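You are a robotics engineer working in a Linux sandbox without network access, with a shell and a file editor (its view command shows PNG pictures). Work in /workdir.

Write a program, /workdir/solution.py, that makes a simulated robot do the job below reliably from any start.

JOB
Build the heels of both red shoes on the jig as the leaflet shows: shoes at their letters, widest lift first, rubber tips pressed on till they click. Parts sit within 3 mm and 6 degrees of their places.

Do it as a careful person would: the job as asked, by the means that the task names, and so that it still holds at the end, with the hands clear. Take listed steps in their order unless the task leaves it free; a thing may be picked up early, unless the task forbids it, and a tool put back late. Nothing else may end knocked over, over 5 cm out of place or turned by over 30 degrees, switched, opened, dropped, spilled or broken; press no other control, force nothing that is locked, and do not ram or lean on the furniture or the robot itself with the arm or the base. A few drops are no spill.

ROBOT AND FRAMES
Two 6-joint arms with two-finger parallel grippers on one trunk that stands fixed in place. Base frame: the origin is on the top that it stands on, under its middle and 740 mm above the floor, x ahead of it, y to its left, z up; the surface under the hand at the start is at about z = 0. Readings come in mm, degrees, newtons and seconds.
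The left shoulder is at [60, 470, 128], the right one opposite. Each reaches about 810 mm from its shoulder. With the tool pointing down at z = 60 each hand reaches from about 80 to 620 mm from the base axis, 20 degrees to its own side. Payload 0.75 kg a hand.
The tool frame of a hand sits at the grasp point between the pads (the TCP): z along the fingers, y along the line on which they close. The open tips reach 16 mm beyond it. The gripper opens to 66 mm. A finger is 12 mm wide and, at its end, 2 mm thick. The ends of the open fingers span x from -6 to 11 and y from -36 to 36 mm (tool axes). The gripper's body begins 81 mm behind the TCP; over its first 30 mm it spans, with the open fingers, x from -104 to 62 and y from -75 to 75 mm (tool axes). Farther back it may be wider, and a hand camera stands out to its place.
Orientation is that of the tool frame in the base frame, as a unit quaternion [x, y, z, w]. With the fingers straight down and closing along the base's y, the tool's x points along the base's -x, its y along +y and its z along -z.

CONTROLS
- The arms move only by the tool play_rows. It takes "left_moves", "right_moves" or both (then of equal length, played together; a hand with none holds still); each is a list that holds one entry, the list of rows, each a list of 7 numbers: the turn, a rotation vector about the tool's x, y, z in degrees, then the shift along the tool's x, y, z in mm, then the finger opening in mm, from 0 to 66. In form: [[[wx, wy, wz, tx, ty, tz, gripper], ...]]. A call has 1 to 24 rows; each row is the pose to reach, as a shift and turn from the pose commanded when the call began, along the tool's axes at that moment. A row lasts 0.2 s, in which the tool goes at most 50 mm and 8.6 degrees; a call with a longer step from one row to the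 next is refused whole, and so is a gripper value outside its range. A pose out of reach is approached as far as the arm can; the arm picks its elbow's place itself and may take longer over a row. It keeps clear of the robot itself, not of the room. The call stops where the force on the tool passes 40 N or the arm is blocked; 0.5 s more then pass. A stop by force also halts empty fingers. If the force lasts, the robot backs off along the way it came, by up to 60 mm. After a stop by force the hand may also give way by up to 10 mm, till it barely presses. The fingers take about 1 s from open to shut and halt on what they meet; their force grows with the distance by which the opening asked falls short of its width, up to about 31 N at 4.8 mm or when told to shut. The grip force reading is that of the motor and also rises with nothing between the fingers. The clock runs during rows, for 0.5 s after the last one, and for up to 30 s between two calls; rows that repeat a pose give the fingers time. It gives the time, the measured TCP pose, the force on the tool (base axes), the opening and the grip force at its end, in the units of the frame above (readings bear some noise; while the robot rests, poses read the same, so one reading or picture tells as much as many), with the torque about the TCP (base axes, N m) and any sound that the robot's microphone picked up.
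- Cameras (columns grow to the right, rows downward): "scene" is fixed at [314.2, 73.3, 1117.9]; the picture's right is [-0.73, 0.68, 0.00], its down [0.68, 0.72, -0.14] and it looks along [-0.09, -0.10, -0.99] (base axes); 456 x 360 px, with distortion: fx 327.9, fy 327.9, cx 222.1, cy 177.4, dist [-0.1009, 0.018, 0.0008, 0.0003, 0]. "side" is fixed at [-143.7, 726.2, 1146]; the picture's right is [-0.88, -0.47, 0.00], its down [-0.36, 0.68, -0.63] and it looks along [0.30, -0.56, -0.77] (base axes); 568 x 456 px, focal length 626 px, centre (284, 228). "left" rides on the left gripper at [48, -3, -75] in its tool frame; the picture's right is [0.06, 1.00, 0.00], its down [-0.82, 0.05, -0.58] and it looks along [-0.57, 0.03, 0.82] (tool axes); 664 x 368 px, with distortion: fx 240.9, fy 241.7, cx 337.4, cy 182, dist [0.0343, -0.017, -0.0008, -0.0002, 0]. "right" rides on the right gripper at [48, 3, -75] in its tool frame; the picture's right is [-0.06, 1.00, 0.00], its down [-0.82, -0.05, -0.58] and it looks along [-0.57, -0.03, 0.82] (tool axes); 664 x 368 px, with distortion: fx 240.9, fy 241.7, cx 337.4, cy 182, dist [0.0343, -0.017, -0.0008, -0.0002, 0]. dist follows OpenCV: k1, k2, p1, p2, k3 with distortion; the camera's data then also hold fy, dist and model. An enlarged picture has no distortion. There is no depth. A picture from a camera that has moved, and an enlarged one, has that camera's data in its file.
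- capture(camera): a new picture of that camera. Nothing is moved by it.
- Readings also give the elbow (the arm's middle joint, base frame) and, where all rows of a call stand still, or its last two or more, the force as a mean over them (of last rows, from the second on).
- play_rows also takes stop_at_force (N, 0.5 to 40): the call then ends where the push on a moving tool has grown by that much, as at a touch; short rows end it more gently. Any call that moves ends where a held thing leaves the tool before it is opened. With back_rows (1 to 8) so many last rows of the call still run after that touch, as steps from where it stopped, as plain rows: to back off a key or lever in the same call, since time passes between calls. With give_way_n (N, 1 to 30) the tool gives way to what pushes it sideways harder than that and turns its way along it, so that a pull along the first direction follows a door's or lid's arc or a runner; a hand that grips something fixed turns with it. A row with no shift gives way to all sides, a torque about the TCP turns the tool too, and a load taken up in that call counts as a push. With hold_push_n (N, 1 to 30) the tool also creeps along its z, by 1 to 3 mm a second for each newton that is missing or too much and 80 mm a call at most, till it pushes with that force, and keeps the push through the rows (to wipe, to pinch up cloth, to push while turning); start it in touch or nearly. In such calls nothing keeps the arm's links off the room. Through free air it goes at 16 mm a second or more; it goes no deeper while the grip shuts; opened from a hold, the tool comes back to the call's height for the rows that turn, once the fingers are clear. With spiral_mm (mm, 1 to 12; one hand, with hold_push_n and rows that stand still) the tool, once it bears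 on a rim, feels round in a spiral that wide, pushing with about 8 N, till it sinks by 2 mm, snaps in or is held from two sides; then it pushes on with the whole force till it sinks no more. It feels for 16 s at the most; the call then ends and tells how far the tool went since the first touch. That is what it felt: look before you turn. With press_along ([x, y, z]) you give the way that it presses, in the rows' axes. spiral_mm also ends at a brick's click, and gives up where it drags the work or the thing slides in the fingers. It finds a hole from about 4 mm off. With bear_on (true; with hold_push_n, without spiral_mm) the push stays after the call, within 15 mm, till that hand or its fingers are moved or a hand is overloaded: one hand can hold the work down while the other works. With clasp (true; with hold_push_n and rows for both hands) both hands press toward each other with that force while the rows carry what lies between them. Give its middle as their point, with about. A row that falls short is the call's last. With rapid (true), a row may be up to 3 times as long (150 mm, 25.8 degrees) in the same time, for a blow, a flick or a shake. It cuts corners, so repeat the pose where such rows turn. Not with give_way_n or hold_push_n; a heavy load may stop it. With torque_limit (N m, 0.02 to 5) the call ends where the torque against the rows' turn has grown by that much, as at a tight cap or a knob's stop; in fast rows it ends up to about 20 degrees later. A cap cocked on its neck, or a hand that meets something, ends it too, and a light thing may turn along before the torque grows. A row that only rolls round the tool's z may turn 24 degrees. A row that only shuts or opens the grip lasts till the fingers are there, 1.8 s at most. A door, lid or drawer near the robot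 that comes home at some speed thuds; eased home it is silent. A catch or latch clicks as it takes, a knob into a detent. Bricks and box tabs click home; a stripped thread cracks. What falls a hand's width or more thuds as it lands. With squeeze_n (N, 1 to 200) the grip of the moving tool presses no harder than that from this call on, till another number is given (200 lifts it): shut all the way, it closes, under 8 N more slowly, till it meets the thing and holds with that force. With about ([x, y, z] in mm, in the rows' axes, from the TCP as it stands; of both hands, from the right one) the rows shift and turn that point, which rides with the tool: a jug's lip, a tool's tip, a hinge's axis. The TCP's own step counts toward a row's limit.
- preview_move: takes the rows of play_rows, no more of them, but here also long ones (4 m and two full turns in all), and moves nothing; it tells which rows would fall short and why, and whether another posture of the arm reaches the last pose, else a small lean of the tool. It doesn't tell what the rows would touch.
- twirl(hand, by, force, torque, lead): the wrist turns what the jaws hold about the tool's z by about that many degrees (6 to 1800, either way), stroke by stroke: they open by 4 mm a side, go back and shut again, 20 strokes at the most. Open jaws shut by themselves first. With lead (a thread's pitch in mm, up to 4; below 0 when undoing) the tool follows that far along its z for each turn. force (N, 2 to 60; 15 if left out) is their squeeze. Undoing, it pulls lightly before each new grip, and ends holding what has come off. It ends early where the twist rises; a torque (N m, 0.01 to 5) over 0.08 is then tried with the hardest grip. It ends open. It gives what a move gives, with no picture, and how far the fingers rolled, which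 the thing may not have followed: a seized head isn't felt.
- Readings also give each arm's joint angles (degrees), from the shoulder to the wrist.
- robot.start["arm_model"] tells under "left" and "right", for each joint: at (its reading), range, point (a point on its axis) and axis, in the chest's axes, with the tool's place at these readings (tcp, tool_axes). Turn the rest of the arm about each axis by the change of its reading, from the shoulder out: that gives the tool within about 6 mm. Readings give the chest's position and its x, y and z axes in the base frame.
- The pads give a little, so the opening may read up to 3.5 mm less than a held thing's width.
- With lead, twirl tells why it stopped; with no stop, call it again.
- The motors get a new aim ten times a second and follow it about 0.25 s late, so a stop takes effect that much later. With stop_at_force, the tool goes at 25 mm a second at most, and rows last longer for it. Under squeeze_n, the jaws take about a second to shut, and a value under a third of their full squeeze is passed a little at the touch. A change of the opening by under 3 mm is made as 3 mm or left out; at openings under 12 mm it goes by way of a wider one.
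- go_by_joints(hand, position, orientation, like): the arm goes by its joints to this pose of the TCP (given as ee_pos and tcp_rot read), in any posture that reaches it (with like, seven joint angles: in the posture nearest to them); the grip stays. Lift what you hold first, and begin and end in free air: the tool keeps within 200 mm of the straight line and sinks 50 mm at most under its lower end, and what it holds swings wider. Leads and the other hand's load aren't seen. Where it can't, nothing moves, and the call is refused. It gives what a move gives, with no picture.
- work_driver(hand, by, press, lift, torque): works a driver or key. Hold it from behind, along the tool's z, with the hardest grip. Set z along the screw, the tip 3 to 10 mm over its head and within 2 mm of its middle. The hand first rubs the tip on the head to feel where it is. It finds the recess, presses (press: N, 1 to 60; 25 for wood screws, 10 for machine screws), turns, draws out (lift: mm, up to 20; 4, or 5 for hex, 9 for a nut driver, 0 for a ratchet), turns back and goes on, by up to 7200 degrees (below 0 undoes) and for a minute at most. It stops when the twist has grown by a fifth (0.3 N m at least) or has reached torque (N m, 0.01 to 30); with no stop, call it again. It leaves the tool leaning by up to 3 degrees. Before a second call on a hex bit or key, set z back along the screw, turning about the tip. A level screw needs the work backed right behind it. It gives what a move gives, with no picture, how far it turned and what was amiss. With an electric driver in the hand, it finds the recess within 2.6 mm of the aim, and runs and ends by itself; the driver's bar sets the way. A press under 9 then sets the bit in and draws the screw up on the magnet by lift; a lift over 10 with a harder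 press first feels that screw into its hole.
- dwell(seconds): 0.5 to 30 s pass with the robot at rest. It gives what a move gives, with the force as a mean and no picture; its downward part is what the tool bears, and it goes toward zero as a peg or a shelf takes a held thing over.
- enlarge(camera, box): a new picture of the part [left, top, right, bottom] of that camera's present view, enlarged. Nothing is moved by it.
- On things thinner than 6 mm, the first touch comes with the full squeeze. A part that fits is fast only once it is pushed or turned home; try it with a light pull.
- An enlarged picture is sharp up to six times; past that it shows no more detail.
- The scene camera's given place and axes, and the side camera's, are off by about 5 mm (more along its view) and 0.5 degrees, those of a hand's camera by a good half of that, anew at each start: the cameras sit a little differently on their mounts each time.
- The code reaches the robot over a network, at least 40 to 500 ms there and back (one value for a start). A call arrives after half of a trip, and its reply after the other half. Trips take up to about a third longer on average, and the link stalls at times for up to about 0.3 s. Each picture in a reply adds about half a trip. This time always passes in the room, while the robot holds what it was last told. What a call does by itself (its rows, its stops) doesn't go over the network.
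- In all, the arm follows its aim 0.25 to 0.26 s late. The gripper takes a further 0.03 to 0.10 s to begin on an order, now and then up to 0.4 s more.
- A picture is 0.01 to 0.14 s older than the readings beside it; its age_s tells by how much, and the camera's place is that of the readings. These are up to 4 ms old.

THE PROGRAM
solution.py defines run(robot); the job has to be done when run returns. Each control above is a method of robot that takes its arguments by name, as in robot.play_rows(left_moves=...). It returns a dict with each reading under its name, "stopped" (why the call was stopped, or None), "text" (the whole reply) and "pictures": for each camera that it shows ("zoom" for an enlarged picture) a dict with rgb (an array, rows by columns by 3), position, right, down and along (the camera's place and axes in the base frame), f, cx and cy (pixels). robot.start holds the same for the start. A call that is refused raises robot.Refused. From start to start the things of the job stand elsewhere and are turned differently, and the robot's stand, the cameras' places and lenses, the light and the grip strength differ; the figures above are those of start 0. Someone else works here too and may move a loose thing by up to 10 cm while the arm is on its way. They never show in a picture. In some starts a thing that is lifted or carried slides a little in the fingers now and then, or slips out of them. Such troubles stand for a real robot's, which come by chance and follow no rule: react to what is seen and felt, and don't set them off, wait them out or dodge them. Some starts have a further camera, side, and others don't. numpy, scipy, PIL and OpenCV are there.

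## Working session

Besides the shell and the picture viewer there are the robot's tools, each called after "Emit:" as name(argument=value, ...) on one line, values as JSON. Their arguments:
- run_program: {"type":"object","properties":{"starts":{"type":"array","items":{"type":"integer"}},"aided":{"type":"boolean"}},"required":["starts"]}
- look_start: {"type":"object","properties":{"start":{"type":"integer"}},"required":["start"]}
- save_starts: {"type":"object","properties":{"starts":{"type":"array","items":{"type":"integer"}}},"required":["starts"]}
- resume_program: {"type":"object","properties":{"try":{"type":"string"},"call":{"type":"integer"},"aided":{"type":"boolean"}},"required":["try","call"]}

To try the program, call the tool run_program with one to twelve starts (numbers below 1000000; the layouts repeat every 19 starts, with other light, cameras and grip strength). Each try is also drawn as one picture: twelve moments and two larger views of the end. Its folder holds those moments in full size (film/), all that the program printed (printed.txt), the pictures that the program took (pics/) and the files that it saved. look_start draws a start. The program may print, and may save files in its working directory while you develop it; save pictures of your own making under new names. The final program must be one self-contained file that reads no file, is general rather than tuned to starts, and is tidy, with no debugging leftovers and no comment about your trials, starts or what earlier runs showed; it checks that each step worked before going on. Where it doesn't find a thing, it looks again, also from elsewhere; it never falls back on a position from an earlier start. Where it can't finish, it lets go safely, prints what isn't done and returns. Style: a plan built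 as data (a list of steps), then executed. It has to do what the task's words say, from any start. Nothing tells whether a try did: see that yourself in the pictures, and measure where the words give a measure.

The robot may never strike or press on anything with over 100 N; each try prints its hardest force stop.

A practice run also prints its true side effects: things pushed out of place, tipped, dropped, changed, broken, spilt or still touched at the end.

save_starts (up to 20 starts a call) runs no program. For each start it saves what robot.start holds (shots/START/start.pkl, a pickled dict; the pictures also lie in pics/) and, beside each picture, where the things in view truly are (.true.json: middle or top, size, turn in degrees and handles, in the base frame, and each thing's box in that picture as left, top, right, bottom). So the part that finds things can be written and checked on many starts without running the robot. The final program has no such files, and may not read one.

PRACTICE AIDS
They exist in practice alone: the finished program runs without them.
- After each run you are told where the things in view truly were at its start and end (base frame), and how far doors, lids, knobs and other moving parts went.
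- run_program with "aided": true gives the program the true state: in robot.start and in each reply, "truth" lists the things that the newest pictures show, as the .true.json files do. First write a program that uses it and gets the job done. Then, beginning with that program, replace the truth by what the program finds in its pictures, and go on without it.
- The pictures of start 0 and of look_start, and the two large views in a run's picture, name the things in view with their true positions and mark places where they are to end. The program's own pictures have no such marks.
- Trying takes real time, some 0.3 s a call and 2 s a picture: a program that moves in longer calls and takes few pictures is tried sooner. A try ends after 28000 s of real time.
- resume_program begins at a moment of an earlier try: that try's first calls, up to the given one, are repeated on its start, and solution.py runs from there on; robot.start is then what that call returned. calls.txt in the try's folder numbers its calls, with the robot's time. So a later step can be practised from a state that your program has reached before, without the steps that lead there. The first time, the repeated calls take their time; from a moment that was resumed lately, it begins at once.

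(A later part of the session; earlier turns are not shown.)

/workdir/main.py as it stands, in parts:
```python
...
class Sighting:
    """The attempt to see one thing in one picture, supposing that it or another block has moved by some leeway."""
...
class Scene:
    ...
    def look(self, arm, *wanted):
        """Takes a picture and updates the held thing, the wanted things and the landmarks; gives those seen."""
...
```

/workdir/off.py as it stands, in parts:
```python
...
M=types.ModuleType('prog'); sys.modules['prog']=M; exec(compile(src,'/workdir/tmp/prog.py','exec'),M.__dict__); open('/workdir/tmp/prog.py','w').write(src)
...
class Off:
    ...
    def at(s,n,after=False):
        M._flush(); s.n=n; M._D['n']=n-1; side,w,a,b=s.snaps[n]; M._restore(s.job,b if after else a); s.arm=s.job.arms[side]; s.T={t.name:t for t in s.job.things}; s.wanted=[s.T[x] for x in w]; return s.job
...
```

View /workdir/tmp/a.png

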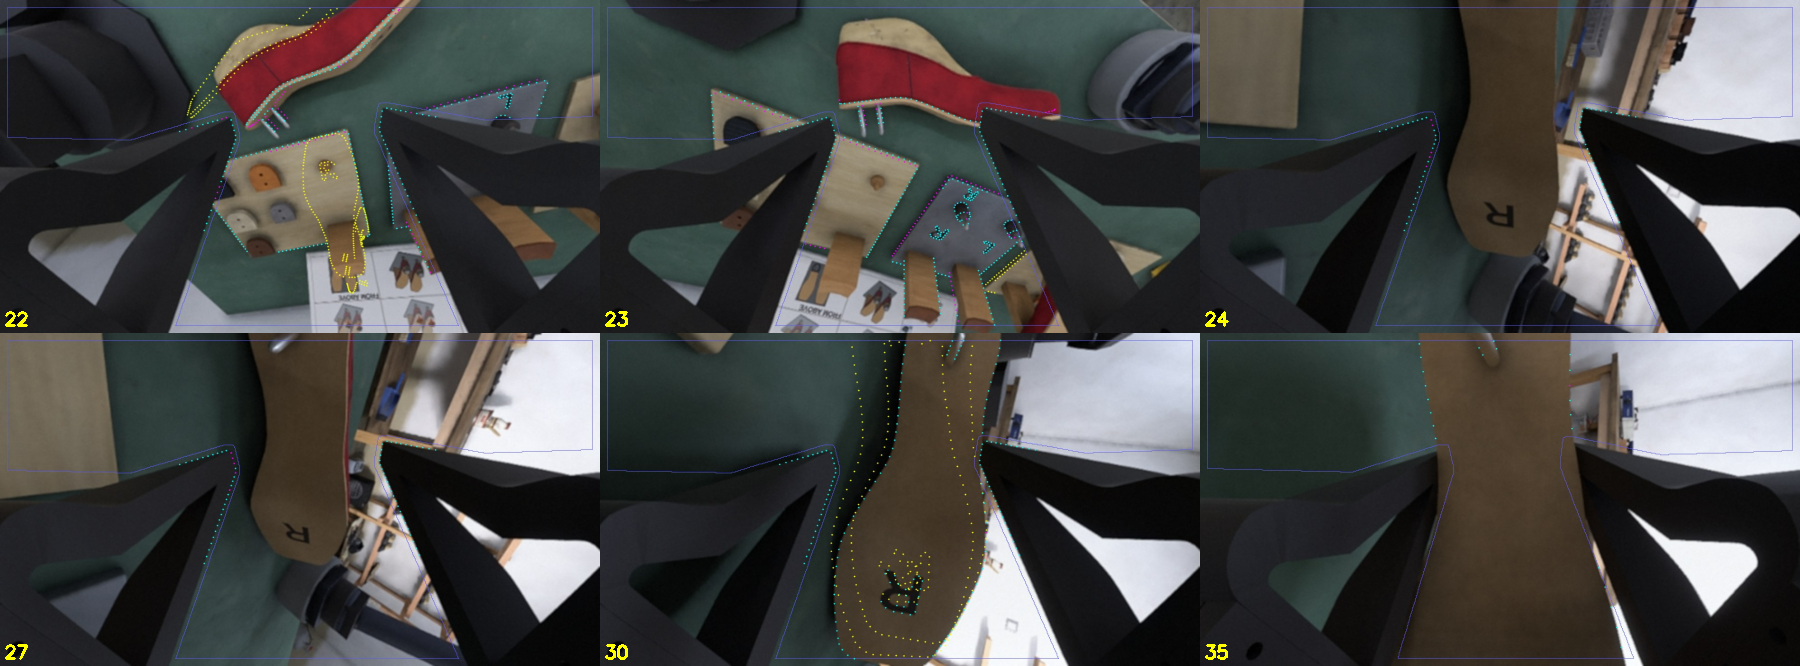

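```bash
cd /workdir && cat q.sh && awk '/^PIC 24 right/,/^PIC 25 right/' runs/045_start416/trace.txt | cut -c1-200; awk '/^PIC 27 right/,/^PIC 28 right/' runs/045_start416/trace.txt | cut -c1-200; cat src/d_vision.py
```

```text
#!/bin/bash
# q.sh RUNDIR pattern nbefore nafter [occurrence]
n=$(grep -n "$2" /workdir/runs/$1/trace.txt | sed -n "${5:-1}p" | cut -d: -f1)
sed -n "$((n-$3)),$((n+$4))p" /workdir/runs/$1/trace.txt | sed 's/  */ /g; s/\[ /[/g; s/ \]/]/g; s/ cpu.*//; s/ sd .*//; s/ call [0-9]*//; s/ tool \[.*//; s/; the commanded.*//; s/(the readings.*//' | cut -c1-150
PIC 24 right call 71 tool [ 173.5 -188.7   74.5] ypr[120.5   0.8  56.2] cpu 67
SETBACK the right shoe is not where it was call 71
  play right 3 t203 [ 195.5 -175.4   90.3] ypr[121.    0.6  57.3] trail [ 1.2 -0.9 -1.2] F [-4.1 -5.   0.2] w 66.1 
  play right 1 t204 [ 195.9 -175.2   90.5] ypr[121.1   0.5  57.4] trail [ 1.6 -0.7 -1. ] F [-4.1 -5.   0.8] w 66.1 
STEP set the right shoe on the jig call 73
 == SHORT move 6.1 [ 195.9 -175.2  200. ] ypr[121.1   0.5  57.4]
  play right 39 t214 [ 108.4 -233.7  223.5] ypr[12.4  0.6 -1.3] trail [ 1.7  2.  -1.8] F [1.8 3.2 2.2] w 66.1 
PIC 25 right call 76 tool [ 107.9 -233.6  222.8] ypr[12.4  0.6 -1.2] cpu 68
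PIC 27 right call 81 tool [ 177.7 -205.5   86.5] ypr[110.4  -4.4  50.6] cpu 77
SETBACK the right shoe is not where it was call 81
  play right 3 t239 [ 196.  -200.   105.9] ypr[110.9  -4.5  51.6] trail [-3.6 -2.1  0.6] F [-3.6 -4.1  0.2] w 66.1 
  play right 1 t240 [ 196.5 -199.4  106.4] ypr[111.   -4.5  51.7] trail [-3.  -1.6  1.1] F [-3.5 -3.  -0.3] w 66.1 
STEP set the right shoe on the jig call 83
  play right 44 t251 [ 108.4 -222.   223.4] ypr[-2.5  0.4 -1.6] trail [ 1.8  1.3 -1.2] F [2.8 4.1 2.5] w 66.1 
PIC 28 right call 86 tool [ 108.1 -221.7  223.9] ypr[-2.4  0.3 -1.5] cpu 78
# ---------------------------------------------------------------- seeing

Fit = namedtuple("Fit", "pose information pull support count surprise colour")
STILL = np.zeros(6)
# A flat thing that is seen at a smaller slant than this would fit any straight edge.
EDGE_ON = 0.12


def sample(image, places):
    places = places.astype(np.float32)
    return cv2.remap(image, places[..., 0], places[..., 1], cv2.INTER_LINEAR, borderMode=cv2.BORDER_REPLICATE)


class Picture:
    """A hand camera's picture, with the part that the fingers hide masked out."""

    BINS = 8

    def __init__(self, data, camera, fingers, opening):
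        self.camera = camera
        self.rgb = cv2.GaussianBlur(data["rgb"].astype(np.float32), (0, 0), 0.7)
        self.focal = np.array([data["f"], data.get("fy", data["f"])])
        self.centre = np.array([data["cx"], data["cy"]]) - 0.5
        self.distortion = data.get("dist", np.zeros(5))
        self.height, self.width = self.rgb.shape[:2]
        self.whole = np.pad(np.ones((self.height - 8, self.width - 8), np.uint8), 4)
        self.free = self.whole.copy()
        to_camera = inv(camera.pose) @ fingers.pose
        for sign, border in ((-1, -2000), (1, 2000)):
            outer, *tip, inner = self.project(placed(to_camera, finger_lines(sign, opening)))
            shoulder = tip[0] + (outer - tip[0]) * 1.8
            foot = tip[-1] + (inner - tip[-1]) * 4
            corners = np.int32([(border, shoulder[1] - 40), shoulder, *tip, foot, (border, foot[1])])
            cv2.fillPoly(self.free, [corners], 0)
        self.free = cv2.erode(self.free, np.ones((9, 9), np.uint8))
        self.likeness = {}

    def project(self, points):
        """Pixels of points given in the camera's axes."""
        depth = np.maximum(points[..., 2], 1e-3)
        x, y = points[..., 0] / depth, points[..., 1] / depth
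        k1, k2, p1, p2, k3 = self.distortion
        r2 = np.minimum(x * x + y * y, 3.0)
        gain = 1 + r2 * (k1 + r2 * (k2 + r2 * k3))
        return np.stack([x * gain + 2 * p1 * x * y + p2 * (r2 + 2 * x * x),
                         y * gain + 2 * p2 * x * y + p1 * (r2 + 2 * y * y)], axis=-1) * self.focal + self.centre

    def cells(self, pixels):
        """Rows and columns of pixels; those outside fall on the masked border."""
        return (np.clip(pixels[..., 1] + 0.5, 0, self.height - 1).astype(int),
                np.clip(pixels[..., 0] + 0.5, 0, self.width - 1).astype(int))

    def mask(self, shape):
        """Where in the picture a shape can show; only the fingers, which have no solids, can show anywhere."""
        return self.free if shape.solids else self.whole

    @cached_property
    def gradient(self):
        """The gradient of the channel that changes most, relative to the brightness."""
        level = self.rgb.mean(axis=2, keepdims=True) + 40
        dx, dy = (cv2.Sobel(self.rgb, -1, *order, scale=1 / 8) / level for order in ((1, 0), (0, 1)))
        channel = (dx * dx + dy * dy).argmax(axis=2)[..., None]
        return tuple(np.take_along_axis(part, channel, 2)[..., 0] for part in (dx, dy))

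    @cached_property
    def faint(self):
        """The weakest gradient that stands out from the grain."""
        return max(0.012, 2.2 * np.median(np.hypot(*self.gradient)[self.free > 0]))

    @cached_property
    def edge_distance(self):
        """For each direction, how far each pixel is from an edge that runs that way."""
        dx, dy = self.gradient
        scale = 100 / self.faint
        slopes = [np.int16(np.clip(part * scale, -9000, 9000)) for part in (dx, dy)]
        edges = cv2.Canny(*slopes, 110, 220, L2gradient=True)
        direction = np.arctan2(dy, dx) / np.pi * self.BINS
        return np.array([cv2.distanceTransform(
            np.uint8(~((edges > 0) & (abs((direction - k + self.BINS / 2) % self.BINS - self.BINS / 2) < 0.9))),
            cv2.DIST_L2, 3) for k in range(self.BINS)])

    @cached_property
    def logs(self):
        return np.log(cv2.GaussianBlur(self.rgb, (0, 0), 1.2) + 8)

    @cached_property
    def burnt(self):
        """Which channels of each pixel are as bright as the camera can show, and so may be brighter still."""
        return self.logs > np.maximum(np.percentile(self.logs, 99.8, axis=(0, 1)), np.log(225)) - 0.04

    def colour(self, name):
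        """How much each pixel is like the named colour, from 0 to 1."""
        if name not in self.likeness:
            warm, yellow, level = COLOURS[name]
            own = np.float32([warm + yellow, yellow, 0])
            logs = np.where(self.burnt, (self.logs - own).max(axis=2, keepdims=True) + own, self.logs)
            leeway = 0.075 + 0.17 * np.hypot(warm, yellow)
            hue = (logs[..., 0] - logs[..., 1] - warm) ** 2 + (logs[..., 1] - logs[..., 2] - yellow) ** 2
            miss = hue / leeway ** 2 + ((logs.max(axis=2) - np.log(level + 8)) / 0.5) ** 2
            self.likeness[name] = 1 / (1 + (miss / 3.5) ** 2)
        return self.likeness[name]

    def edges(self, shape, frames, chosen=slice(None)):
        """The shape's edge samples: places before the camera, pixels, normals and whether they face it."""
        points, along = placed(frames, shape.points[chosen]), turned(frames, shape.along[chosen])
        eye = -np.einsum("...ji,...j->...i", frames[..., :3, :3], frames[..., :3, 3])
        sight = eye[..., None, :] - shape.points[chosen]
        sight /= (sight * sight).sum(axis=-1, keepdims=True) ** 0.5
        one, other = ((sight * faces[chosen]).sum(axis=-1) for faces in (shape.face, shape.other_face))
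        broad = other * shape.breadth[chosen] * self.focal[0] > 2.2 * points[..., 2]
        facing = (one * other < 0) | (one > 0.2 * shape.painted[chosen]) & broad
        run = along[..., :2] * points[..., 2:] - points[..., :2] * along[..., 2:]
        return points, self.project(points), unit(run[..., ::-1] * [-1, 1]), facing & (points[..., 2] > 20)

    def tint(self, shape, frame):
        """A plain shape's colour at this pose, as logarithms, and, if its top is even, its range of shades."""
        if not shape.plain:
            return None
        cells = self.cells(self.project(placed(frame, shape.patches[0][1])))
        logs = np.log(self.rgb[cells][self.free[cells] > 0] + 8)
        if not len(logs):
            return None
        colour = np.median(logs, axis=0)
        even = not shape.painted.any()
        shades = [0] + [shade.mean() for shade in logs - colour if even and shade.std() < 0.08]
        return colour, (min(shades), max(shades))

    def nearest_edges(self, pixels, normals, painted, reach, tint):
        """How far along each normal the best edge lies, and how strong it is."""
        steps = np.arange(-np.ceil(reach) - 2, np.ceil(reach) + 2.1, 0.5)
        line = pixels[:, None] + steps[:, None] * normals[:, None]
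        aside = (normals[:, ::-1] * [1, -1])[:, None]
        profile = sum(sample(self.rgb, line + k * aside) for k in (-1, 0, 1)) / 3
        slope = profile[:, 4:-2] - profile[:, 2:-4]
        strength = np.where(painted[:, None], np.maximum(slope.mean(axis=2), 0), np.sqrt((slope ** 2).mean(axis=2)))
        before, here, after = strength[:, :-2], strength[:, 1:-1], strength[:, 2:]
        contrast = here / (profile[:, 4:-4].mean(axis=2) + 40) * ((here >= before) & (here > after))
        if tint is not None:
            colour, shades = tint
            inside = np.log(profile[:, :-8] + 8) - colour
            level = inside.mean(axis=2) + 0.12
            contrast *= np.hypot(inside.std(axis=2) / 0.16, (level - np.clip(level, *shades)) / 0.7) < 1
        best = (np.sqrt(contrast) * np.exp(-0.5 * (steps[4:-4] / (0.7 * reach)) ** 2)).argmax(axis=1)
        before, here, after, contrast = (part[np.arange(len(best)), best] for part in (before, here, after, contrast))
        peak = np.clip(0.25 * (before - after) / (before + after - 2 * here - 1e-9), -0.3, 0.3)
        return steps[4:-4][best] + peak, contrast

    def leverage(self, points, normals):
        """How the edges move along their normals with a twist in the camera's axes."""
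        slope = np.c_[normals, -(normals * points[:, :2]).sum(axis=1) / points[:, 2]] * self.focal[0] / points[:, 2:]
        return np.c_[np.cross(points, slope) * DEG, slope]

    def colour_score(self, shape, frames):
        total = 0
        for name, points, facing, weight in shape.patches:
            seen = placed(frames, points)
            cells = self.cells(self.project(seen))
            shown = self.mask(shape)[cells] * ((turned(frames, facing) * seen).sum(axis=-1) < 0)
            total = total + weight * ((self.colour(name)[cells] - 0.4) * shown).sum(axis=-1)
        return total

    def blob_score(self, shape, frames):
        """How much a plain shape stands out at these poses: of its colour within, and of another around."""
        (name, inner, *_), (_, outer, *_) = shape.patches[:2]
        within, around = (self.cells(self.project(placed(frames, points))) for points in (inner, outer))
        contrast = norm(self.logs[around] - np.median(self.logs[within], axis=1, keepdims=True), axis=2)
        likeness = (self.colour(name)[within] * self.free[within]).mean(axis=1)
        return (likeness - 0.25) * np.tanh(contrast / 0.12).mean(axis=1)

    def score(self, shape, frames, slack):
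        """How well the shape matches at each of these poses, give or take slack pixels."""
        chosen = slice(None, None, 1 + len(shape.points) // (130 if slack > 3 else 260))
        _, pixels, normals, facing = self.edges(shape, frames, chosen)
        cells = self.cells(pixels)
        direction = np.rint(np.arctan2(normals[..., 1], normals[..., 0]) / np.pi * self.BINS).astype(int) % self.BINS
        match = np.maximum(1 - self.edge_distance[(direction, *cells)] / (2 * slack), 0)
        edges = ((match - 0.25) * facing * self.mask(shape)[cells]).sum(axis=-1) / (facing.sum(axis=-1) + 1)
        return edges + 0.6 * self.colour_score(shape, frames)


def hidden(points, eye, solids):
    """Which points lie in or behind one of these convex solids, seen from the eye."""
    result = np.zeros(len(points), bool)
    for planes in solids:
        outside = points @ planes[:, :3].T + planes[:, 3]
        gap = outside.max(axis=1, keepdims=True)
        margin = np.clip(gap - 1, -1.5, 1.5)
        start, end = eye @ planes[:, :3].T + planes[:, 3] - margin, outside - margin
        crossing = start / (start - end + 1e-9)
        enter = np.where(start > end, crossing, 0).max(axis=1)
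        leave = np.where(start < end, crossing, 1).min(axis=1)
        result |= (enter < leave) | (gap[:, 0] < -1.5)
    return result


class Sighting:
    """The attempt to see one thing in one picture, supposing that it or another block has moved by some leeway."""

    def __init__(self, picture, thing, others, moved=None, leeway=STILL):
        self.picture, self.thing, self.shape = picture, thing, thing.shape
        self.moved, self.leeway = moved or thing, leeway
        self.blockers = [(inv(other.pose) @ picture.camera.pose, other.shape.solids)
                         for other in others if other is not thing and other.found]
        self.expected, jacobian = self.relation()
        root = jacobian[:, self.moved.at] @ adjoint(self.moved.pivot) * leeway
        self.cov = jacobian @ thing.belief.cov @ jacobian.T + root @ root.T + 1e-6 * np.eye(6)

    def relation(self):
        return self.thing.seen_from(self.picture.camera)

    def visible(self, frame):
        points, pixels, _, facing = self.picture.edges(self.shape, frame)
        shown = np.flatnonzero(facing & (self.picture.mask(self.shape)[self.picture.cells(pixels)] > 0))
        for to_other, solids in [(inv(frame), self.shape.solids)] + self.blockers:
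            shown = shown[~hidden(placed(to_other, points[shown]), to_other[:3, 3], solids)]
        return shown

    def doubt(self, shown):
        """By how many pixels these edges may lie off their expected places, and their leverage."""
        points, _, normals, _ = self.picture.edges(self.shape, self.expected, shown)
        leverage = self.picture.leverage(points, normals)
        return np.sqrt(np.percentile((leverage @ self.cov * leverage).sum(axis=1), 85)), leverage

    def search(self, random, doubt, leverage):
        """The best matching pose among those that the belief allows, by a narrowing random search."""
        stiffness, prior = leverage.T @ leverage / len(leverage), inv(self.cov)
        slack = np.clip(doubt / 3, 2, 12)
        twists = random.multivariate_normal(np.zeros(6), 1.5 * self.cov, int(np.clip(60 * doubt ** 1.3, 400, 6000)))
        for _ in range(4 + int(2 * np.log2(slack))):
            scores = (self.picture.score(self.shape, exp(twists) @ self.expected, slack)
                      - 0.004 * (twists @ prior * twists).sum(axis=1))
            best = twists[np.argsort(-scores)[:30]]
            step = inv(prior + stiffness * (2.5 / slack) ** 2)
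            twists = np.r_[best, np.repeat(best, 12, axis=0) + random.multivariate_normal(np.zeros(6), step, 360)]
            slack = max(1.5, slack * 0.72)
        return exp(best[0]) @ self.expected

    def fit(self, frame, reach):
        """Draws the shape's edges onto those of the picture, from this pose on."""
        picture, prior = self.picture, inv(self.cov)
        for round_ in range(7):
            if round_ in (0, 3):
                shown, tint = self.visible(frame), picture.tint(self.shape, frame)
            if len(shown) < 6:
                return None
            points, pixels, normals, _ = picture.edges(self.shape, frame, shown)
            scale = picture.focal[0] / points[:, 2]
            offsets, contrast = picture.nearest_edges(pixels, normals, self.shape.painted[shown], reach, tint)
            variance = 0.3 ** 2 + (0.15 * scale) ** 2 + (0.6 * picture.faint / (contrast + 1e-6)) ** 2
            share = np.minimum(self.shape.length[shown] * scale / 10, 1) * (contrast > 0.7 * picture.faint)
            leverage, step = picture.leverage(points, normals), np.zeros(6)
            strayed = log(frame @ inv(self.expected))
            for _ in range(3):
                left = offsets - leverage @ step
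                weights = share / variance / (1 + left ** 2 / (2 * variance + (reach - 1.5) ** 2 / 4))
                information = leverage.T @ (leverage * weights[:, None])
                step = np.linalg.solve(information + prior, leverage.T @ (weights * offsets) - prior @ strayed)
            frame, reach = exp(step) @ frame, max(1.5, reach * 0.7)
        if self.shape.plain and frame[:3, 2] @ unit(frame[:3, 3]) > -EDGE_ON:
            return None
        left, strayed = offsets - leverage @ step, strayed + step
        agree = (abs(left) < 0.7 + 0.25 * scale) & (contrast > picture.faint)
        support = np.average(agree, weights=1 - 0.5 * self.shape.plain * self.shape.painted[shown])
        return Fit(frame, information, leverage.T @ (weights * left), support, len(shown),
                   strayed @ prior @ strayed, picture.colour_score(self.shape, frame))

    def attempt(self, random, wanted):
        """The thing's fit, or None if too little of it is in view to judge."""
        shown = self.visible(self.expected)
        if len(shown) < 12:
            return None
        doubt, leverage = self.doubt(shown)
        if doubt > 2.5 and not wanted and len(shown) < 45:
            return None
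        fit = self.fit(self.expected, np.clip(2.5 * doubt, 2, 6)) if doubt < 4 or self.thing.found else None
        if doubt > 1.5 and not (fit and fit.support > 0.85):
            other = self.fit(self.search(random, doubt, leverage), 3)
            fit = max(filter(None, (fit, other)), key=merit, default=None)
        return fit

    def accept(self, fit):
        noise = np.diag(np.square(spread(0.04, 0.04, 0.1, 0.1)))
        damping = inv(np.eye(6) + fit.information @ noise)
        self.moved.loosen(self.leeway)
        self.thing.belief.absorb(self.relation, fit.pose, damping @ fit.information, damping @ fit.pull)
        self.thing.found = True


def merit(fit):
    return fit.support * fit.count / (fit.count + 10) + 0.3 * fit.colour - 0.003 * fit.surprise


def credible(fit):
    return fit is not None and fit.support > 0.5 + 2 / fit.count and fit.surprise < 45


def beyond_doubt(fit):
    return fit.support > 0.6 + 3 / fit.count and fit.surprise < 14
```

```bash
cd /workdir && cat dbg.py | head -120; cat off.py
```

```text
# ================= development appendix
import pickle as _pk, time as _time, traceback as _tb
np.set_printoptions(precision=1, suppress=True, linewidth=200)
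_D = dict(log=[], n=-1, img=None, job=None, out=None, t0=_time.process_time(), draw=True, stop=None, dir='.')
def _say(*a):
    print(*a, file=_D['out'], flush=True)
def _p(T):
    return '%s ypr%s' % (T[:3, 3], Rotation.from_matrix(T[:3, :3]).as_euler('ZYX', degrees=True))
class _Rec:
    def __init__(s, r):
        s._r = r; s.start = r.start; s.Refused = r.Refused
    def __getattr__(s, k):
        def f(**kw):
            r = getattr(s._r, k)(**kw); _D['log'].append((k, kw, r)); return r
        return f
def _flush():
    if _D['img'] is not None and _D['draw']: cv2.imwrite(_D['dir'] + '/v%03d.jpg' % _D['n'], _D['img'][:, :, ::-1], [1, 88])
    _D['img'] = None
def _wrap(cls, name):
    def deco(g):
        f = getattr(cls, name); setattr(cls, name, lambda *a, **k: g(f, *a, **k))
    return deco
@_wrap(Arm, 'photograph')
def _(f, s):
    _flush(); p = f(s); _D['n'] += 1; p.n = _D['n']
    raw = _D['log'][-1][2]['pictures'][s.side]['rgb']
    im = cv2.resize(raw, None, fx=2, fy=2, interpolation=cv2.INTER_CUBIC)
    for c in cv2.findContours(cv2.resize(p.free, None, fx=2, fy=2), cv2.RETR_LIST, cv2.CHAIN_APPROX_SIMPLE)[0]: cv2.polylines(im, [c], True, (90, 90, 255), 1)
    _D['img'] = im; _say('PIC', _D['n'], s.side, 'call', len(_D['log']), 'tool', _p(s.pose @ pose(pitch=180)), 'cpu %.0f' % (_time.process_time() - _D['t0'])); return p
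def _draw(s, fit, ok):
    shown = s.visible(fit.pose)
    if not len(shown): return
    pts, px, nn, _ = s.picture.edges(s.shape, fit.pose, shown); off, con = s.picture.nearest_edges(px, nn, s.shape.painted[shown], 1.5, s.picture.tint(s.shape, fit.pose))
    good = (abs(off) < .7 + .25 * 241 / pts[:, 2]) & (con > s.picture.faint)
    if ok: _D.setdefault('res', []).append((s.thing.name, s.picture.n, fit.pose, shown, off, con))
    for u, g in zip(px, good): cv2.circle(_D['img'], tuple(np.int32((u * 2 + .5) * 16)), 18, ((0, 255, 255) if g else (255, 0, 255)) if ok else (255, 255, 0), -1, cv2.LINE_AA, 4)
@_wrap(Sighting, 'attempt')
def _(f, s, rnd, wanted):
    fit = f(s, rnd, wanted); s.wanted = wanted
    if fit is None:
        if wanted: _say('   ', s.thing.name, 'no fit')
    elif not credible(fit):
        _say('    -', s.thing.name, 'n%d sup%.2f sur%.0f col%.2f' % (fit.count, fit.support, fit.surprise, fit.colour))
        if s.thing.found or s.thing.name[-4:] in ('shoe', 'oard', 'jig'): _draw(s, fit, False)
    return fit
@_wrap(Sighting, 'accept')
def _(f, s, fit):
    old = s.thing.value; f(s, fit); _draw(s, fit, True); t = s.thing
    if getattr(s, 'wanted', True) and 'fingers' not in t.name or fit.surprise > 15 or fit.support < .7:
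        v = t.value if not isinstance(t.parent, Arm) else pose(pitch=180) @ t.value
        _say('    +', t.name, 'n%d sup%.2f sur%.0f col%.2f' % (fit.count, fit.support, fit.surprise, fit.colour) + ' WIDE%.0f' % s.leeway[1] * bool(s.leeway[1] > 1) + ' FLEX' * (s.moved is not t), 'in', getattr(t.parent, 'name', 'hand' if t.parent else 'room'), _p(v), 'sd', np.sqrt(np.diag(t.belief.cov)[t.at]))
@_wrap(Arm, 'play')
def _(f, s, aims):
  try: return f(s, aims)
  finally:
    y = s.reply
    _say('  play', s.side, len(aims), 't%.0f' % y['clock'], _p(s.pose @ pose(pitch=180)), 'trail', s.reading[:3, 3] - s.aim[:3, 3], 'F', s.force, 'w', s.width, y['stopped'] or '', *[f'{k}={v}' for k, v in y.items() if 'sound' in k or 'hear' in k])
def _tell(name):
    @_wrap(Job, name)
    def _(f, s, *a, **k):
        r = f(s, *a, **k); _say(' ==', name, r); return r
_tell('hunt')
@_wrap(Setback, '__init__')
def _(f, s, t):
    f(s, t); _say('SETBACK', t, 'call', len(_D['log'])); _D.setdefault('sb', []).append(t[:70])
@_wrap(Job, 'choose_grasp')
def _(f, s, *a):
    r = f(s, *a); _say(' == grasp', _p(r @ pose(pitch=180))); return r
@_wrap(Arm, 'advance')
def _(f, s, goal, *a, **k):
    r = f(s, goal, *a, **k); _say(' == advance %.1f' % r, 'miss', (s.pose - goal)[:3, 3]); return r
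def _named(j):
    N = {t.name: t for t in j.things}
    for d, a in j.arms.items(): N.update({d + ' ' + k: getattr(a, k) for k in ('stand', 'bias', 'flex', 'camera', 'fingers')}); N[d] = a
    return N
def _snap(j):
    I = {id(v): k for k, v in _named(j).items()}; ix = lambda o: None if o is None else I[id(o)]; B = j.belief.blocks
    return dict(cov=j.belief.cov.astype(np.float32), names=[ix(b) for b in B], blocks=[(b.value.copy(), ix(getattr(b, 'parent', None)), getattr(b, 'found', None)) for b in B],
                arms={d: (a.angles.copy(), a.reading.copy(), a.remainder.copy(), a.width, ix(a.load)) for d, a in j.arms.items()})
def _restore(j, S):
    N = _named(j); N[None] = None; names = S.get('names')
    if not names:
        LR = ('left', 'right'); names = [d + ' ' + k for d in LR for k in ('stand', 'bias', 'flex', 'camera', 'fingers')] + ['jig'] + [d + ' ' + k for k in ('board', 'shoe') for d in LR] + [d + ' ' + k for d in LR for k in PARTS]
        N.update({i: N[k] for i, k in enumerate(names + list(LR))}); S = dict(S, arms=dict(zip(LR, S['arms'])))
    at = np.concatenate([np.arange(N[k].at.start, N[k].at.stop) for k in names]); j.belief.cov = np.eye(len(j.belief.cov)); j.belief.cov[np.ix_(at, at)] = S['cov']
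    for k, (v, p, f) in zip(names, S['blocks']):
        b = N[k]; b.value = v.copy()
        if isinstance(b, Frame): b.parent = N[p]
        if f is not None: b.found = f
    for d, (q, r, m, w, l) in S['arms'].items(): a = N[d]; a.angles, a.reading, a.remainder, a.width, a.load = q, r, m, w, N[l]
@_wrap(Job, 'look')
def _(f, s, arm, *w, **k):
    a = _snap(s); n = _D['n'] + 1
    try: return f(s, arm, *w, **k)
    finally: _D.setdefault('snaps', {})[n] = (arm.side, [t.name for t in w], a, _snap(s))
@_wrap(Scene, '__init__')
def _(f, s, r):
    f(s, r); _D['job'] = s
def _step(st):
    def g(*a):
        if _D['stop'] and _D['stop'] in st.text: raise KeyboardInterrupt
        _say('STEP', st.text, 'call', len(_D['log'])); return st.action(*a)
    return st._replace(action=g)
PLAN = [_step(s) for s in PLAN]
_run = run
def run(robot):
    _D['out'] = open(_D['dir'] + '/trace.txt', 'w')
    try: _run(_Rec(robot))
    except KeyboardInterrupt: pass
    except Exception: _say(_tb.format_exc()); print(_tb.format_exc()[-600:])
    _flush()
    for a in _D['job'].arms.values(): _say(a.side, 'bias', a.bias.value, 'mount', log(inv(a.lens) @ a.camera.value), 'fingers', log(a.fingers.value), 'stand', log(a.stand.value), 'lag', a.lag, 'slack', a.slack)
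    if _D['dir'] == '.': _pk.dump(dict(start=robot.start, log=_D['log'], res=_D.get('res'), snaps=_D.get('snaps')), open('rec.pkl', 'wb'))
_D['drops'] = {}; _D['rows'] = 0
def _drop_test(names, lo=3, hi=36):
    "opens the fingers once while each of these things is carried"
    rnd = np.random.default_rng()
    _D['drops'] = {n: int(rnd.integers(lo, hi)) for n in names}
    @_wrap(Arm, 'play')
    def _(f, s, aims):
"offline access to recorded looks:  O=Off('012'); j=O.at(n) (before look n) / O.at(n,True) (after); O.picture(n)"
import glob,pickle,sys,os,io,types,numpy as np,cv2
src=''.join(open(f).read() for f in sorted(glob.glob('/workdir/src/*.py')))+'\n\n'+open('/workdir/dbg.py').read()
M=types.ModuleType('prog'); sys.modules['prog']=M; exec(compile(src,'/workdir/tmp/prog.py','exec'),M.__dict__); open('/workdir/tmp/prog.py','w').write(src)
M._D.update(out=sys.stdout,dir='/workdir/tmp/off'); os.makedirs('/workdir/tmp/off',exist_ok=True)
def quiet(on=True): M._D['out']=open(os.devnull,'w') if on else sys.stdout
class Off:
    Refused=RuntimeError
    def __init__(s,run):
        s.dir=glob.glob(f'/workdir/runs/{run}*')[0]; R=pickle.load(open(s.dir+'/rec.pkl','rb')); s.R=R; s.start=R['start']; s.snaps=R.get('snaps') or {}
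        s.caps=[(k,kw,r) for k,kw,r in R['log'] if k=='capture']; s.job=M.Job(s)
    def capture(s,camera):
        M._D['log'].append(s.caps[s.n]); M._D['log'][:]=M._D['log'][-1:]; return s.caps[s.n][2]
    def at(s,n,after=False):
        M._flush(); s.n=n; M._D['n']=n-1; side,w,a,b=s.snaps[n]; M._restore(s.job,b if after else a); s.arm=s.job.arms[side]; s.T={t.name:t for t in s.job.things}; s.wanted=[s.T[x] for x in w]; return s.job
    def picture(s,n):
        s.at(n,True); s.job.picture=M.Picture(s.caps[n][2]['pictures'][s.arm.side],s.arm.camera,s.arm.fingers,s.arm.width); s.job.picture.n=n
        M._D['img']=cv2.resize(s.rgb(n),None,fx=2,fy=2,interpolation=cv2.INTER_CUBIC); M._D['n']=n; return s.job.picture
    def rgb(s,n): k,kw,r=s.caps[n]; return r['pictures'][kw['camera']]['rgb']
    def truth(s,n): return s.caps[n][2].get('truth')
```

```bash
cd /workdir && cat src/c_belief.py; sed -n 1,241p src/b_shapes.py
```

```text
# ---------------------------------------------------------------- what is known, and how well

def spread(tip, yaw, across, height):
    """Standard deviations of a pose's six errors."""
    return np.array([tip, tip, yaw, across, across, height], float)


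class Belief:
    """One Gaussian over the errors of all poses and joint offsets, six numbers for each."""

    def __init__(self):
        self.blocks, self.cov = [], np.zeros((0, 0))

    def add(self, block, deviations):
        block.belief, block.at = self, slice(len(self.cov), len(self.cov) + 6)
        self.blocks.append(block)
        self.cov = np.pad(self.cov, (0, 6))
        block.loosen(deviations)
        return block

    def absorb(self, relation, measured, information, pull):
        """Takes in a fitted pose; relation() gives that pose as believed, with its Jacobian."""
        before = [block.value for block in self.blocks]
        change = np.zeros(len(self.cov))
        for _ in range(6):
            believed, jacobian = relation()
            miss = log(believed @ inv(measured)) - jacobian @ change
            if np.any(change) and norm(miss + jacobian @ change - expected) < 0.02:
                break
            cross = self.cov @ jacobian.T
            gain = cross @ inv(np.eye(6) + information @ jacobian @ cross)
            change = gain @ (pull - information @ miss)
            expected = miss + jacobian @ change
            for block, value in zip(self.blocks, before):
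                block.value = block.moved(value, change[block.at])
        self.cov -= gain @ information @ cross.T
        self.cov = (self.cov + self.cov.T) / 2


class Block:
    """Six numbers of the belief; pivot is the pose in whose axes they change by chance."""

    pivot = np.eye(4)

    def loosen(self, deviations, keep=1.0):
        """Makes them less certain, keeping so much of their old error."""
        root, cov = adjoint(self.pivot) * deviations, self.belief.cov
        cov[self.at] *= keep
        cov[:, self.at] *= keep
        cov[self.at, self.at] += root @ root.T


class Offsets(Block):
    """By how much an arm's joints stand off their readings."""

    def __init__(self):
        self.value = np.zeros(6)

    @staticmethod
    def moved(value, change):
        return value + change


class Frame(Block):
    """An uncertain pose, given in its parent's frame, or in the room's if it has none."""

    def __init__(self, value, parent=None):
        self.value, self.parent = value, parent

    @staticmethod
    def moved(value, change):
        return value @ exp(change)

    def state(self):
        """The pose in the room, and the Jacobian of its twist over the belief's errors."""
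        base, jacobian = self.parent.state() if self.parent else (np.eye(4), np.zeros((6, len(self.belief.cov))))
        own = base @ self.value
        jacobian[:, self.at] += adjoint(own)
        return own, jacobian

    @property
    def pose(self):
        return self.parent.pose @ self.value if self.parent else self.value

    def seen_from(self, other):
        (own, jacobian), (base, base_jacobian) = self.state(), other.state()
        return inv(base) @ own, adjoint(inv(base)) @ (jacobian - base_jacobian)

    def hand_to(self, parent):
        """Lets the frame ride on another parent from now on."""
        own, jacobian = self.seen_from(parent) if parent else self.state()
        mix = np.eye(len(self.belief.cov))
        mix[self.at] = adjoint(inv(own)) @ jacobian
        self.belief.cov = mix @ self.belief.cov @ mix.T
        self.value, self.parent = own, parent


class Thing(Frame):
    """Something that can be seen; its place is where it belongs, as another thing and a pose on that."""

    def __init__(self, name, shape, parent=None, landmark=False, nudge=None):
        super().__init__(np.eye(4), parent)
        self.name, self.shape, self.landmark, self.nudge, self.found = name, shape, landmark, nudge, False
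        self.middle, self.place = np.eye(4), None

    @property
    def pivot(self):
        """A thing turns about the tool if it is held, else about its middle."""
        return inv(self.value) if isinstance(self.parent, Arm) else self.middle

    def suppose(self, value, deviations, parent=None):
        """Forgets where the thing was and starts from a guess."""
        self.value, self.parent = value, parent
        self.loosen(deviations, keep=0)


# ---------------------------------------------------------------- what the things look like

# Colours as log(red / green), log(green / blue) and brightness.
COLOURS = {"steel": (0.01, 0.0, 95), "wood": (0.10, 0.23, 210), "tan": (0.19, 0.30, 190),
           "red": (1.35, -0.05, 130), "brown": (0.38, 0.25, 110), "cream": (0.06, 0.14, 215),
           "orange": (0.50, 0.62, 175), "grey": (0.04, 0.01, 150), "black": (-0.05, -0.02, 42)}

# The parts from the bottom up: colour, how far the top face reaches to the back and to the side of
# the middle between its two holes, and by how much the bottom face is larger.
PARTS = {"brown lift": ("brown", 28.8, 26.5, 1.03), "cream lift": ("cream", 27.2, 24.75, 1.03),
         "orange lift": ("orange", 25.55, 22.95, 1.035), "grey lift": ("grey", 23.95, 21.15, 1.035),
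         "rubber tip": ("black", 23.1, 20.27, 0.99)}
TIP = "rubber tip"
HALF_HEEL = np.array([[-1, -0.912, -0.807, -0.605, -0.308, 0.088, 0.88], [0.311, 0.54, 0.68, 0.828, 0.938, 1, 0.972]])
# Where the ribs of a tip's tread lie, and their half lengths.
RIBS = {-14: 11, -7: 15, 0: 16, 7: 16, 14: 16}
# The height of a lift, of a tip, and of a tip with its ribs.
LAYER, TIP_BODY, TREAD = 7.0, 7.4, 8.4
PIN_X, PIN_HEIGHT = 10.0, 32.5

# The left sole, from the heel seat between the pins: x, its two borders in y, and its height.
SOLE = np.array([
    [-29.8, 8.75, -8.75, 0], [-27.6, 14.5, -14.5, 0], [-24.0, 19.4, -19.5, 0], [-18.8, 22.9, -23.0, 0],
    [-11.8, 25.4, -25.5, 0], [-3.8, 27.3, -27.5, 0], [4.2, 27.8, -28.0, 0], [14.2, 27.5, -27.7, 0],
    [24.2, 26.8, -27.7, 0], [34.2, 25.6, -28.2, 0.5], [44.2, 24.6, -29.3, 2.7], [54.2, 23.7, -30.4, 6.6],
    [64.2, 23.0, -30.7, 12.0], [74.2, 24.4, -31.7, 17.1], [84.2, 28.0, -34.2, 22.7], [94.2, 32.0, -36.5, 27.8],
    [104.2, 35.7, -38.0, 31.5], [114.2, 39.3, -39.7, 33.7], [124.2, 41.3, -40.0, 34.2], [134.2, 41.5, -38.7, 34.2],
    [146.2, 41.1, -36.7, 34.2], [158.2, 39.9, -34.2, 34.2], [170.2, 37.6, -30.4, 34.2], [182.2, 34.6, -26.1, 34.2],
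    [190.2, 32.2, -22.9, 34.2], [196.8, 24.4, -15.2, 34.2]])
SOLE_THICKNESS = 3.5
# Along the shoe: the far side of the last, and where the red upper ends.
CREST = ([-30, -20, -8, 40, 70, 85, 100, 115, 150, 185, 197], [-20, -70, -80, -78, -61, -45, -27, -14, -3, 5, 15])
TOPLINE = ([-30, 0, 40, 60, 95, 115, 197], [-55, -58, -47, -37, -12, -8, 15])
SHOE_MIDDLE = pose(70, 0, -15)
SEAT_ON_JIG, SEAT_ON_BOARD = (-84.0, 52.0, 112.0), (-83.0, -87.4, 96.0)
# Where the blocks that carry the parts stand on the left board.
BLOCKS = np.array([(x, y, 0) for x in (-85, 0, 85) for y in (12, 94)])

# Borders of the letters as (up, right) in letter heights, with the paint on their left.
LETTERS = {
    "left": [[(0, 0), (0, 0.76), (0.15, 0.76), (0.15, 0.2), (1, 0.2), (1, 0), (0, 0)]],
    "right": [[(0.73, 0.85), (0.88, 0.79), (1, 0.59), (1, 0), (0, 0), (0, 0.2), (0.385, 0.2), (0.385, 0.455),
               (0, 0.69), (0, 0.925), (0.38, 0.635)],
              [(0.535, 0.53), (0.535, 0.2), (0.83, 0.2), (0.83, 0.53)]],
}


def outline(x, left, right, z):
    """A closed outline, counter-clockwise from above, from the two borders of a face."""
    x, left, right, z = np.broadcast_arrays(x, left, right, z)
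    return np.r_[np.c_[x, right, z], np.c_[x, left, z][::-1]].astype(float)


def circle(x, y, z, radius, corners=12):
    angles = (np.arange(corners) + 0.5) * 2 * np.pi / corners
    return np.c_[x + radius * np.cos(angles), y + radius * np.sin(angles), np.full(corners, z)]


class Shape:
    """Samples of a thing's edges and colours, and the convex solids with which it hides others.

    An edge shows where just one of the two faces that meet in it is turned to the camera. A top
    rim or a mark's border also shows where the wall or the mark looks broad enough. A plain shape
    is of one colour, which lies on the left of its edges.
    """

    def __init__(self, spacing, plain=False):
        self.spacing, self.plain = spacing, plain
        self.samples, self.solids, self.corners, self.patches = [], [], [], []

    def edge(self, start, end, face, other_face, painted=False, breadth=0.0, spacing=None):
        length = norm(end - start)
        count = max(1, round(length / (spacing or self.spacing)))
        for part in (np.arange(count) + 0.5) / count:
            self.samples.append(np.r_[start + (end - start) * part, unit(end - start), face, other_face,
                                      painted, breadth, length / count])

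    def prism(self, top, bottom, rims=True, corners=False, solid=True):
        ahead = np.roll(top, -1, axis=0) - top
        walls = unit(np.cross(ahead, top - bottom))
        for i in range(len(top)):
            j = (i + 1) % len(top)
            if rims:
                lid = unit(np.cross([ahead[i, 0], 0, ahead[i, 2]], [0, ahead[i, 0], 0]) + 1e-6 * UP)
                self.edge(top[i], top[j], lid, walls[i], breadth=norm(top[i] - bottom[i]))
                self.edge(bottom[i], bottom[j], -lid, walls[i])
            if corners:
                self.edge(top[i], bottom[i], walls[i - 1], walls[i])
        if solid:
            self.solid(np.r_[top, bottom])

    def paint(self, border, spacing, breadth=99.0):
        """The border of a dark mark on a level face; the mark lies on its left."""
        for start, end in zip(border, border[1:]):
            self.edge(start, end, UP, UP, painted=True, breadth=breadth, spacing=spacing)

    def letter(self, side, x, y, z, height):
        for border in LETTERS[side]:
            self.paint(np.array([(x + up * height, y - right * height, z) for up, right in border]), height / 5)

    def solid(self, points):
        self.solids.append(np.unique(ConvexHull(points).equations.round(3), axis=0))
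        self.corners.extend(points)

    def patch(self, colour, points, facing=UP, weight=1.0):
        """Points that have this colour, or with a negative weight points that lack it."""
        self.patches.append((colour, points, np.broadcast_to(facing, points.shape), weight / len(points)))

    def finished(self):
        table = np.array(self.samples)
        self.points, self.along, self.face, self.other_face = np.split(table[:, :12], 4, axis=1)
        self.painted, self.breadth, self.length = table[:, 12] > 0, table[:, 13], table[:, 14]
        return self


def plate_shape(half_x, half_y, top, bevel, colour):
    shape = Shape(spacing=9)
    shape.prism(outline([-half_x, half_x], half_y, -half_y, top),
                outline([bevel - half_x, half_x - bevel], half_y - bevel, bevel - half_y, 0))
    ring = circle(0, 0, 0, 1, 24)
    ring *= [half_x, half_y, 0] / abs(ring).max(axis=1, keepdims=True)
    shape.patch(colour, np.r_[ring * 0.9, ring[::3] * 0.5] + top * UP)
    shape.patch(colour, ring * 1.12, weight=-0.6)
    return shape


def jig_shape():
    top = 9.5
    shape = plate_shape(120, 99.8, top, 1.1, "steel")
    for sign in SIDES.values():
        x, y = SEAT_ON_JIG[0] + PIN_X, sign * SEAT_ON_JIG[1]
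        shape.prism(circle(x, y, 31.5, 11), circle(x, y, top, 11), corners=True)
        shape.prism(circle(x, y, 51, 4), circle(x, y, 32, 4), rims=False, corners=True)
        middle, half = sign * np.array([54.5, 54]), np.array([28.1, 23.5])
        rest = outline([68.7, 101.8], middle + half, middle - half, 116)
        shape.prism(rest, rest - 107 * UP, rims=False, corners=True)
    shape.letter("left", -15.5, 63.8, top, 32.4)
    shape.letter("left", -114.35, 59.9, top, 21)
    shape.letter("right", -15.15, -38.85, top, 31.7)
    shape.letter("right", -114.1, -43.5, top, 20.5)
    return shape.finished()


def board_shape(side):
    shape = plate_shape(125.2, 135.3, 7.8, 0.4, "wood")
    middle = SIDES[side] * SEAT_ON_BOARD[1]
    post = outline([66, 105], middle + 29, middle - 29, 102)
    shape.solid(np.r_[post, post - 94 * UP])
    peg = circle(SEAT_ON_BOARD[0] + PIN_X, middle, 34, 5)
    shape.solid(np.r_[peg, peg - 26 * UP])
    block = outline([-15.5, 14.5], 13, -13, 15.5)
    for place in BLOCKS * [1, SIDES[side], 1]:
        shape.solid(np.r_[block, block - 8 * UP] + place)
    return shape.finished()


def shoe_shape(side):
    shape = Shape(spacing=5)
    x, left, right, z = SOLE.T
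    if side == "right":
        left, right = -right, -left
    sole = outline(x, left, right, z)
    shape.prism(sole, sole - SOLE_THICKNESS * UP, solid=False)
    for pin in (-PIN_X, PIN_X):
        shape.prism(circle(pin, 0, PIN_HEIGHT - 3, 2.55), circle(pin, 0, 3, 2.55), rims=False, corners=True)
    shape.letter(side, 133.65, {"left": 11.25, "right": 8.5}[side], 34.2, 25.5)
    crest, topline = (np.c_[sole[:, :2] * [1, width], np.interp(sole[:, 0], *line)]
                      for width, line in ((0.3, CREST), (0.8, TOPLINE)))
    for start, end in ((-30, 35), (34, 65), (64, 115), (114, 198)):
        piece = (sole[:, 0] > start) & (sole[:, 0] < end)
        shape.solid(np.r_[sole[piece], topline[piece], crest[piece]])
    shape.patch("tan", outline(x, left - 8, right + 8, z)[3::2])
    sideways = unit(sole * [0, 1, 0])
    for depth in (0.3, 0.8):
        shape.patch("red", (sole + depth * (topline - sole))[1::2], facing=sideways[1::2], weight=1.2)
    last = (topline + crest)[abs(sole[:, 0] - 38) < 52] / 2
    shape.patch("tan", last, facing=unit(last * [0, 1, 0]) - 1.5 * UP, weight=0.6)
    around = np.r_[sole[::3] + 12 * UP, crest[::3] * [1.08, 1, 1] - 8 * UP]
    shape.patch("red", around, facing=unit(around * [0, 1, 0]), weight=-1.6)
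    return shape.finished()


def part_shape(name):
    shape = Shape(spacing=4, plain=True)
    colour, length, width, flare = PARTS[name]
    x, y = HALF_HEEL * [[length], [width]]
    top = outline(x, y, -y, TIP_BODY if name == TIP else LAYER)
    shape.prism(top, top * [flare, flare, 0])
    if name == TIP:
        for middle, half in RIBS.items():
            rib = outline([middle - 1.2, middle + 1.2], half, -half, TREAD)
            shape.paint(rib[[0, 3, 2, 1, 0]], 10, breadth=2.4)
    else:
        for hole in (-PIN_X, PIN_X):
            rim = circle(hole, 0, LAYER, 2.88, 10)
            for start, end in zip(rim, np.roll(rim, 1, axis=0)):
                shape.edge(start, end, UP, -UP)
    shape.patch(colour, top * [0.75, 0.75, 1])
    shape.patch(colour, top * [1.35, 1.35, 0.5], weight=-0.5)
    if colour == "brown":
        shape.patch("tan", top * [0.75, 0.75, 1], weight=-1)
    return shape.finished()


def finger_lines(sign, opening):
    """The line along a finger that borders it in its camera's picture: outer side, tip, inner side."""
    line = np.array([[12.25, 11.56, -5], [8.2, 0.98, 17], [8.2, 0, 16.7], [-1.9, -0.1, 16.7], [-17.06, 4.1, -25]])
    return (line + [0, opening / 2, 0]) * [1, sign, 1]


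def hand_points():
    """Points that fill the open gripper, from blocks given as (x, y, z) of two corners of each end."""
    blocks = [((-3, 33, 16), (9, 36, 16), (-34, 35, -50), (30, 64, -50)),
              ((-34, 35, -50), (30, 64, -50), (-30, 40, -73), (30, 64, -73)),
              ((-30, 0, -73), (30, 78, -73), (-30, 0, -98), (30, 78, -98)),
              ((40, 0, -72), (62, 15, -72), (40, 0, -90), (62, 15, -90)),
              ((-112, 0, -95), (-40, 25, -95), (-112, 0, -135), (-40, 25, -135)),
              ((-40, 0, -110), (40, 40, -110), (-45, 0, -240), (45, 45, -240))]
    points = []
    for near, far, back_near, back_far in np.array(blocks, float):
        pitch = 8 - near[2] / 20
        for part in np.linspace(0, 1, int((near[2] - back_near[2]) / pitch) + 2):
            low, high = near + part * (back_near - near), far + part * (back_far - far)
            points += [(x, y, low[2]) for x in np.linspace(low[0], high[0], int((high[0] - low[0]) / pitch) + 2)
                       for y in np.linspace(low[1], high[1], int((high[1] - low[1]) / pitch) + 2)]
    return np.r_[points, np.multiply(points, [1, -1, 1])]


def finger_shape(opening):
    shape = Shape(spacing=2.5)
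    for sign in (1, -1):
        line = finger_lines(sign, opening)
        for i in (0, 2, 3):
            shape.edge(line[i], line[i + 1], -UP, UP)
        for i, outward in ((0, [1.1, 0, 0.4]), (3, [0, -1.2 * sign, 0])):
            border = np.linspace(line[i], line[i + 1], 8)
            shape.patch("black", border - outward, -UP, 0.25)
            shape.patch("black", border + outward, -UP, -0.5)
    return shape.finished()
```

```bash
cd /workdir && cat > t98.py <<'E'
from off import *
import sys
run=sys.argv[1]; O=Off(run)
f=M.Sighting.attempt
def g(s,r,w):
    fit=f(s,r,w)
    if fit is not None and w: print('   try',s.thing.name,'n%d sup%.2f sur%.0f col%.2f'%(fit.count,fit.support,fit.surprise,fit.colour))
    return fit
M.Sighting.attempt=g
for n in map(int,sys.argv[2:]):
    j=O.at(n); print('--',n); print([t.name for t in j.look(O.arm,*O.wanted)])
E
timeout 300 python t98.py 045_start416 24 27 2>&1 | cut -c1-160; grep -n "^PIC\|SETBACK" runs/045_start401/trace.txt | cut -c1-60 | sed -n 20,36p
```

```text
-- 24
PIC 24 right call 1 tool [ 173.5 -188.7   74.5] ypr[120.5   0.8  56.2] cpu 1
   try right shoe n102 sup0.97 sur39 col-0.10
   try right shoe n102 sup0.98 sur32 col-0.08
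   try right shoe n102 sup0.97 sur3 col-0.07
[]
-- 27
PIC 27 right call 1 tool [ 177.7 -205.5   86.5] ypr[110.4  -4.4  50.6] cpu 2
   try right shoe n105 sup0.99 sur2 col-0.04
   try right shoe n105 sup0.99 sur1 col-0.04
   try right shoe n105 sup0.99 sur0 col-0.04
[]
158:PIC 19 right call 50 tool [296.2 -60.4  45.5] ypr[-175.3
164:PIC 20 right call 56 tool [  99.1 -196.3   71. ] ypr[89.
171:SETBACK the right shoe has yet to be taken by its waist 
176:PIC 21 right call 64 tool [ 110.1 -215.2  226.8] ypr[-11
185:PIC 22 right call 66 tool [  99.7 -249.4  198.1] ypr[27.
189:PIC 23 right call 69 tool [ 181.5 -209.1   77. ] ypr[ 99
190:SETBACK the right shoe is not where it was call 69
195:PIC 24 right call 74 tool [ 109.2 -205.4  224.1] ypr[-1.
204:PIC 25 right call 76 tool [  99.1 -251.2  195.1] ypr[27.
208:PIC 26 right call 79 tool [ 175.6 -198.4   76.2] ypr[109
209:SETBACK the right shoe is not where it was call 79
214:PIC 27 right call 84 tool [ 109.  -227.1  224.7] ypr[12.
222:PIC 28 right call 86 tool [  99.5 -251.1  195.2] ypr[28.
227:PIC 29 right call 89 tool [ 170.4 -186.    76.5] ypr[119
228:SETBACK the right shoe is not where it was call 89
234:PIC 30 right call 94 tool [ 108.1 -219.   224.5] ypr[ 1.
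243:PIC 31 right call 96 tool [  99.8 -251.2  194.2] ypr[28.
```

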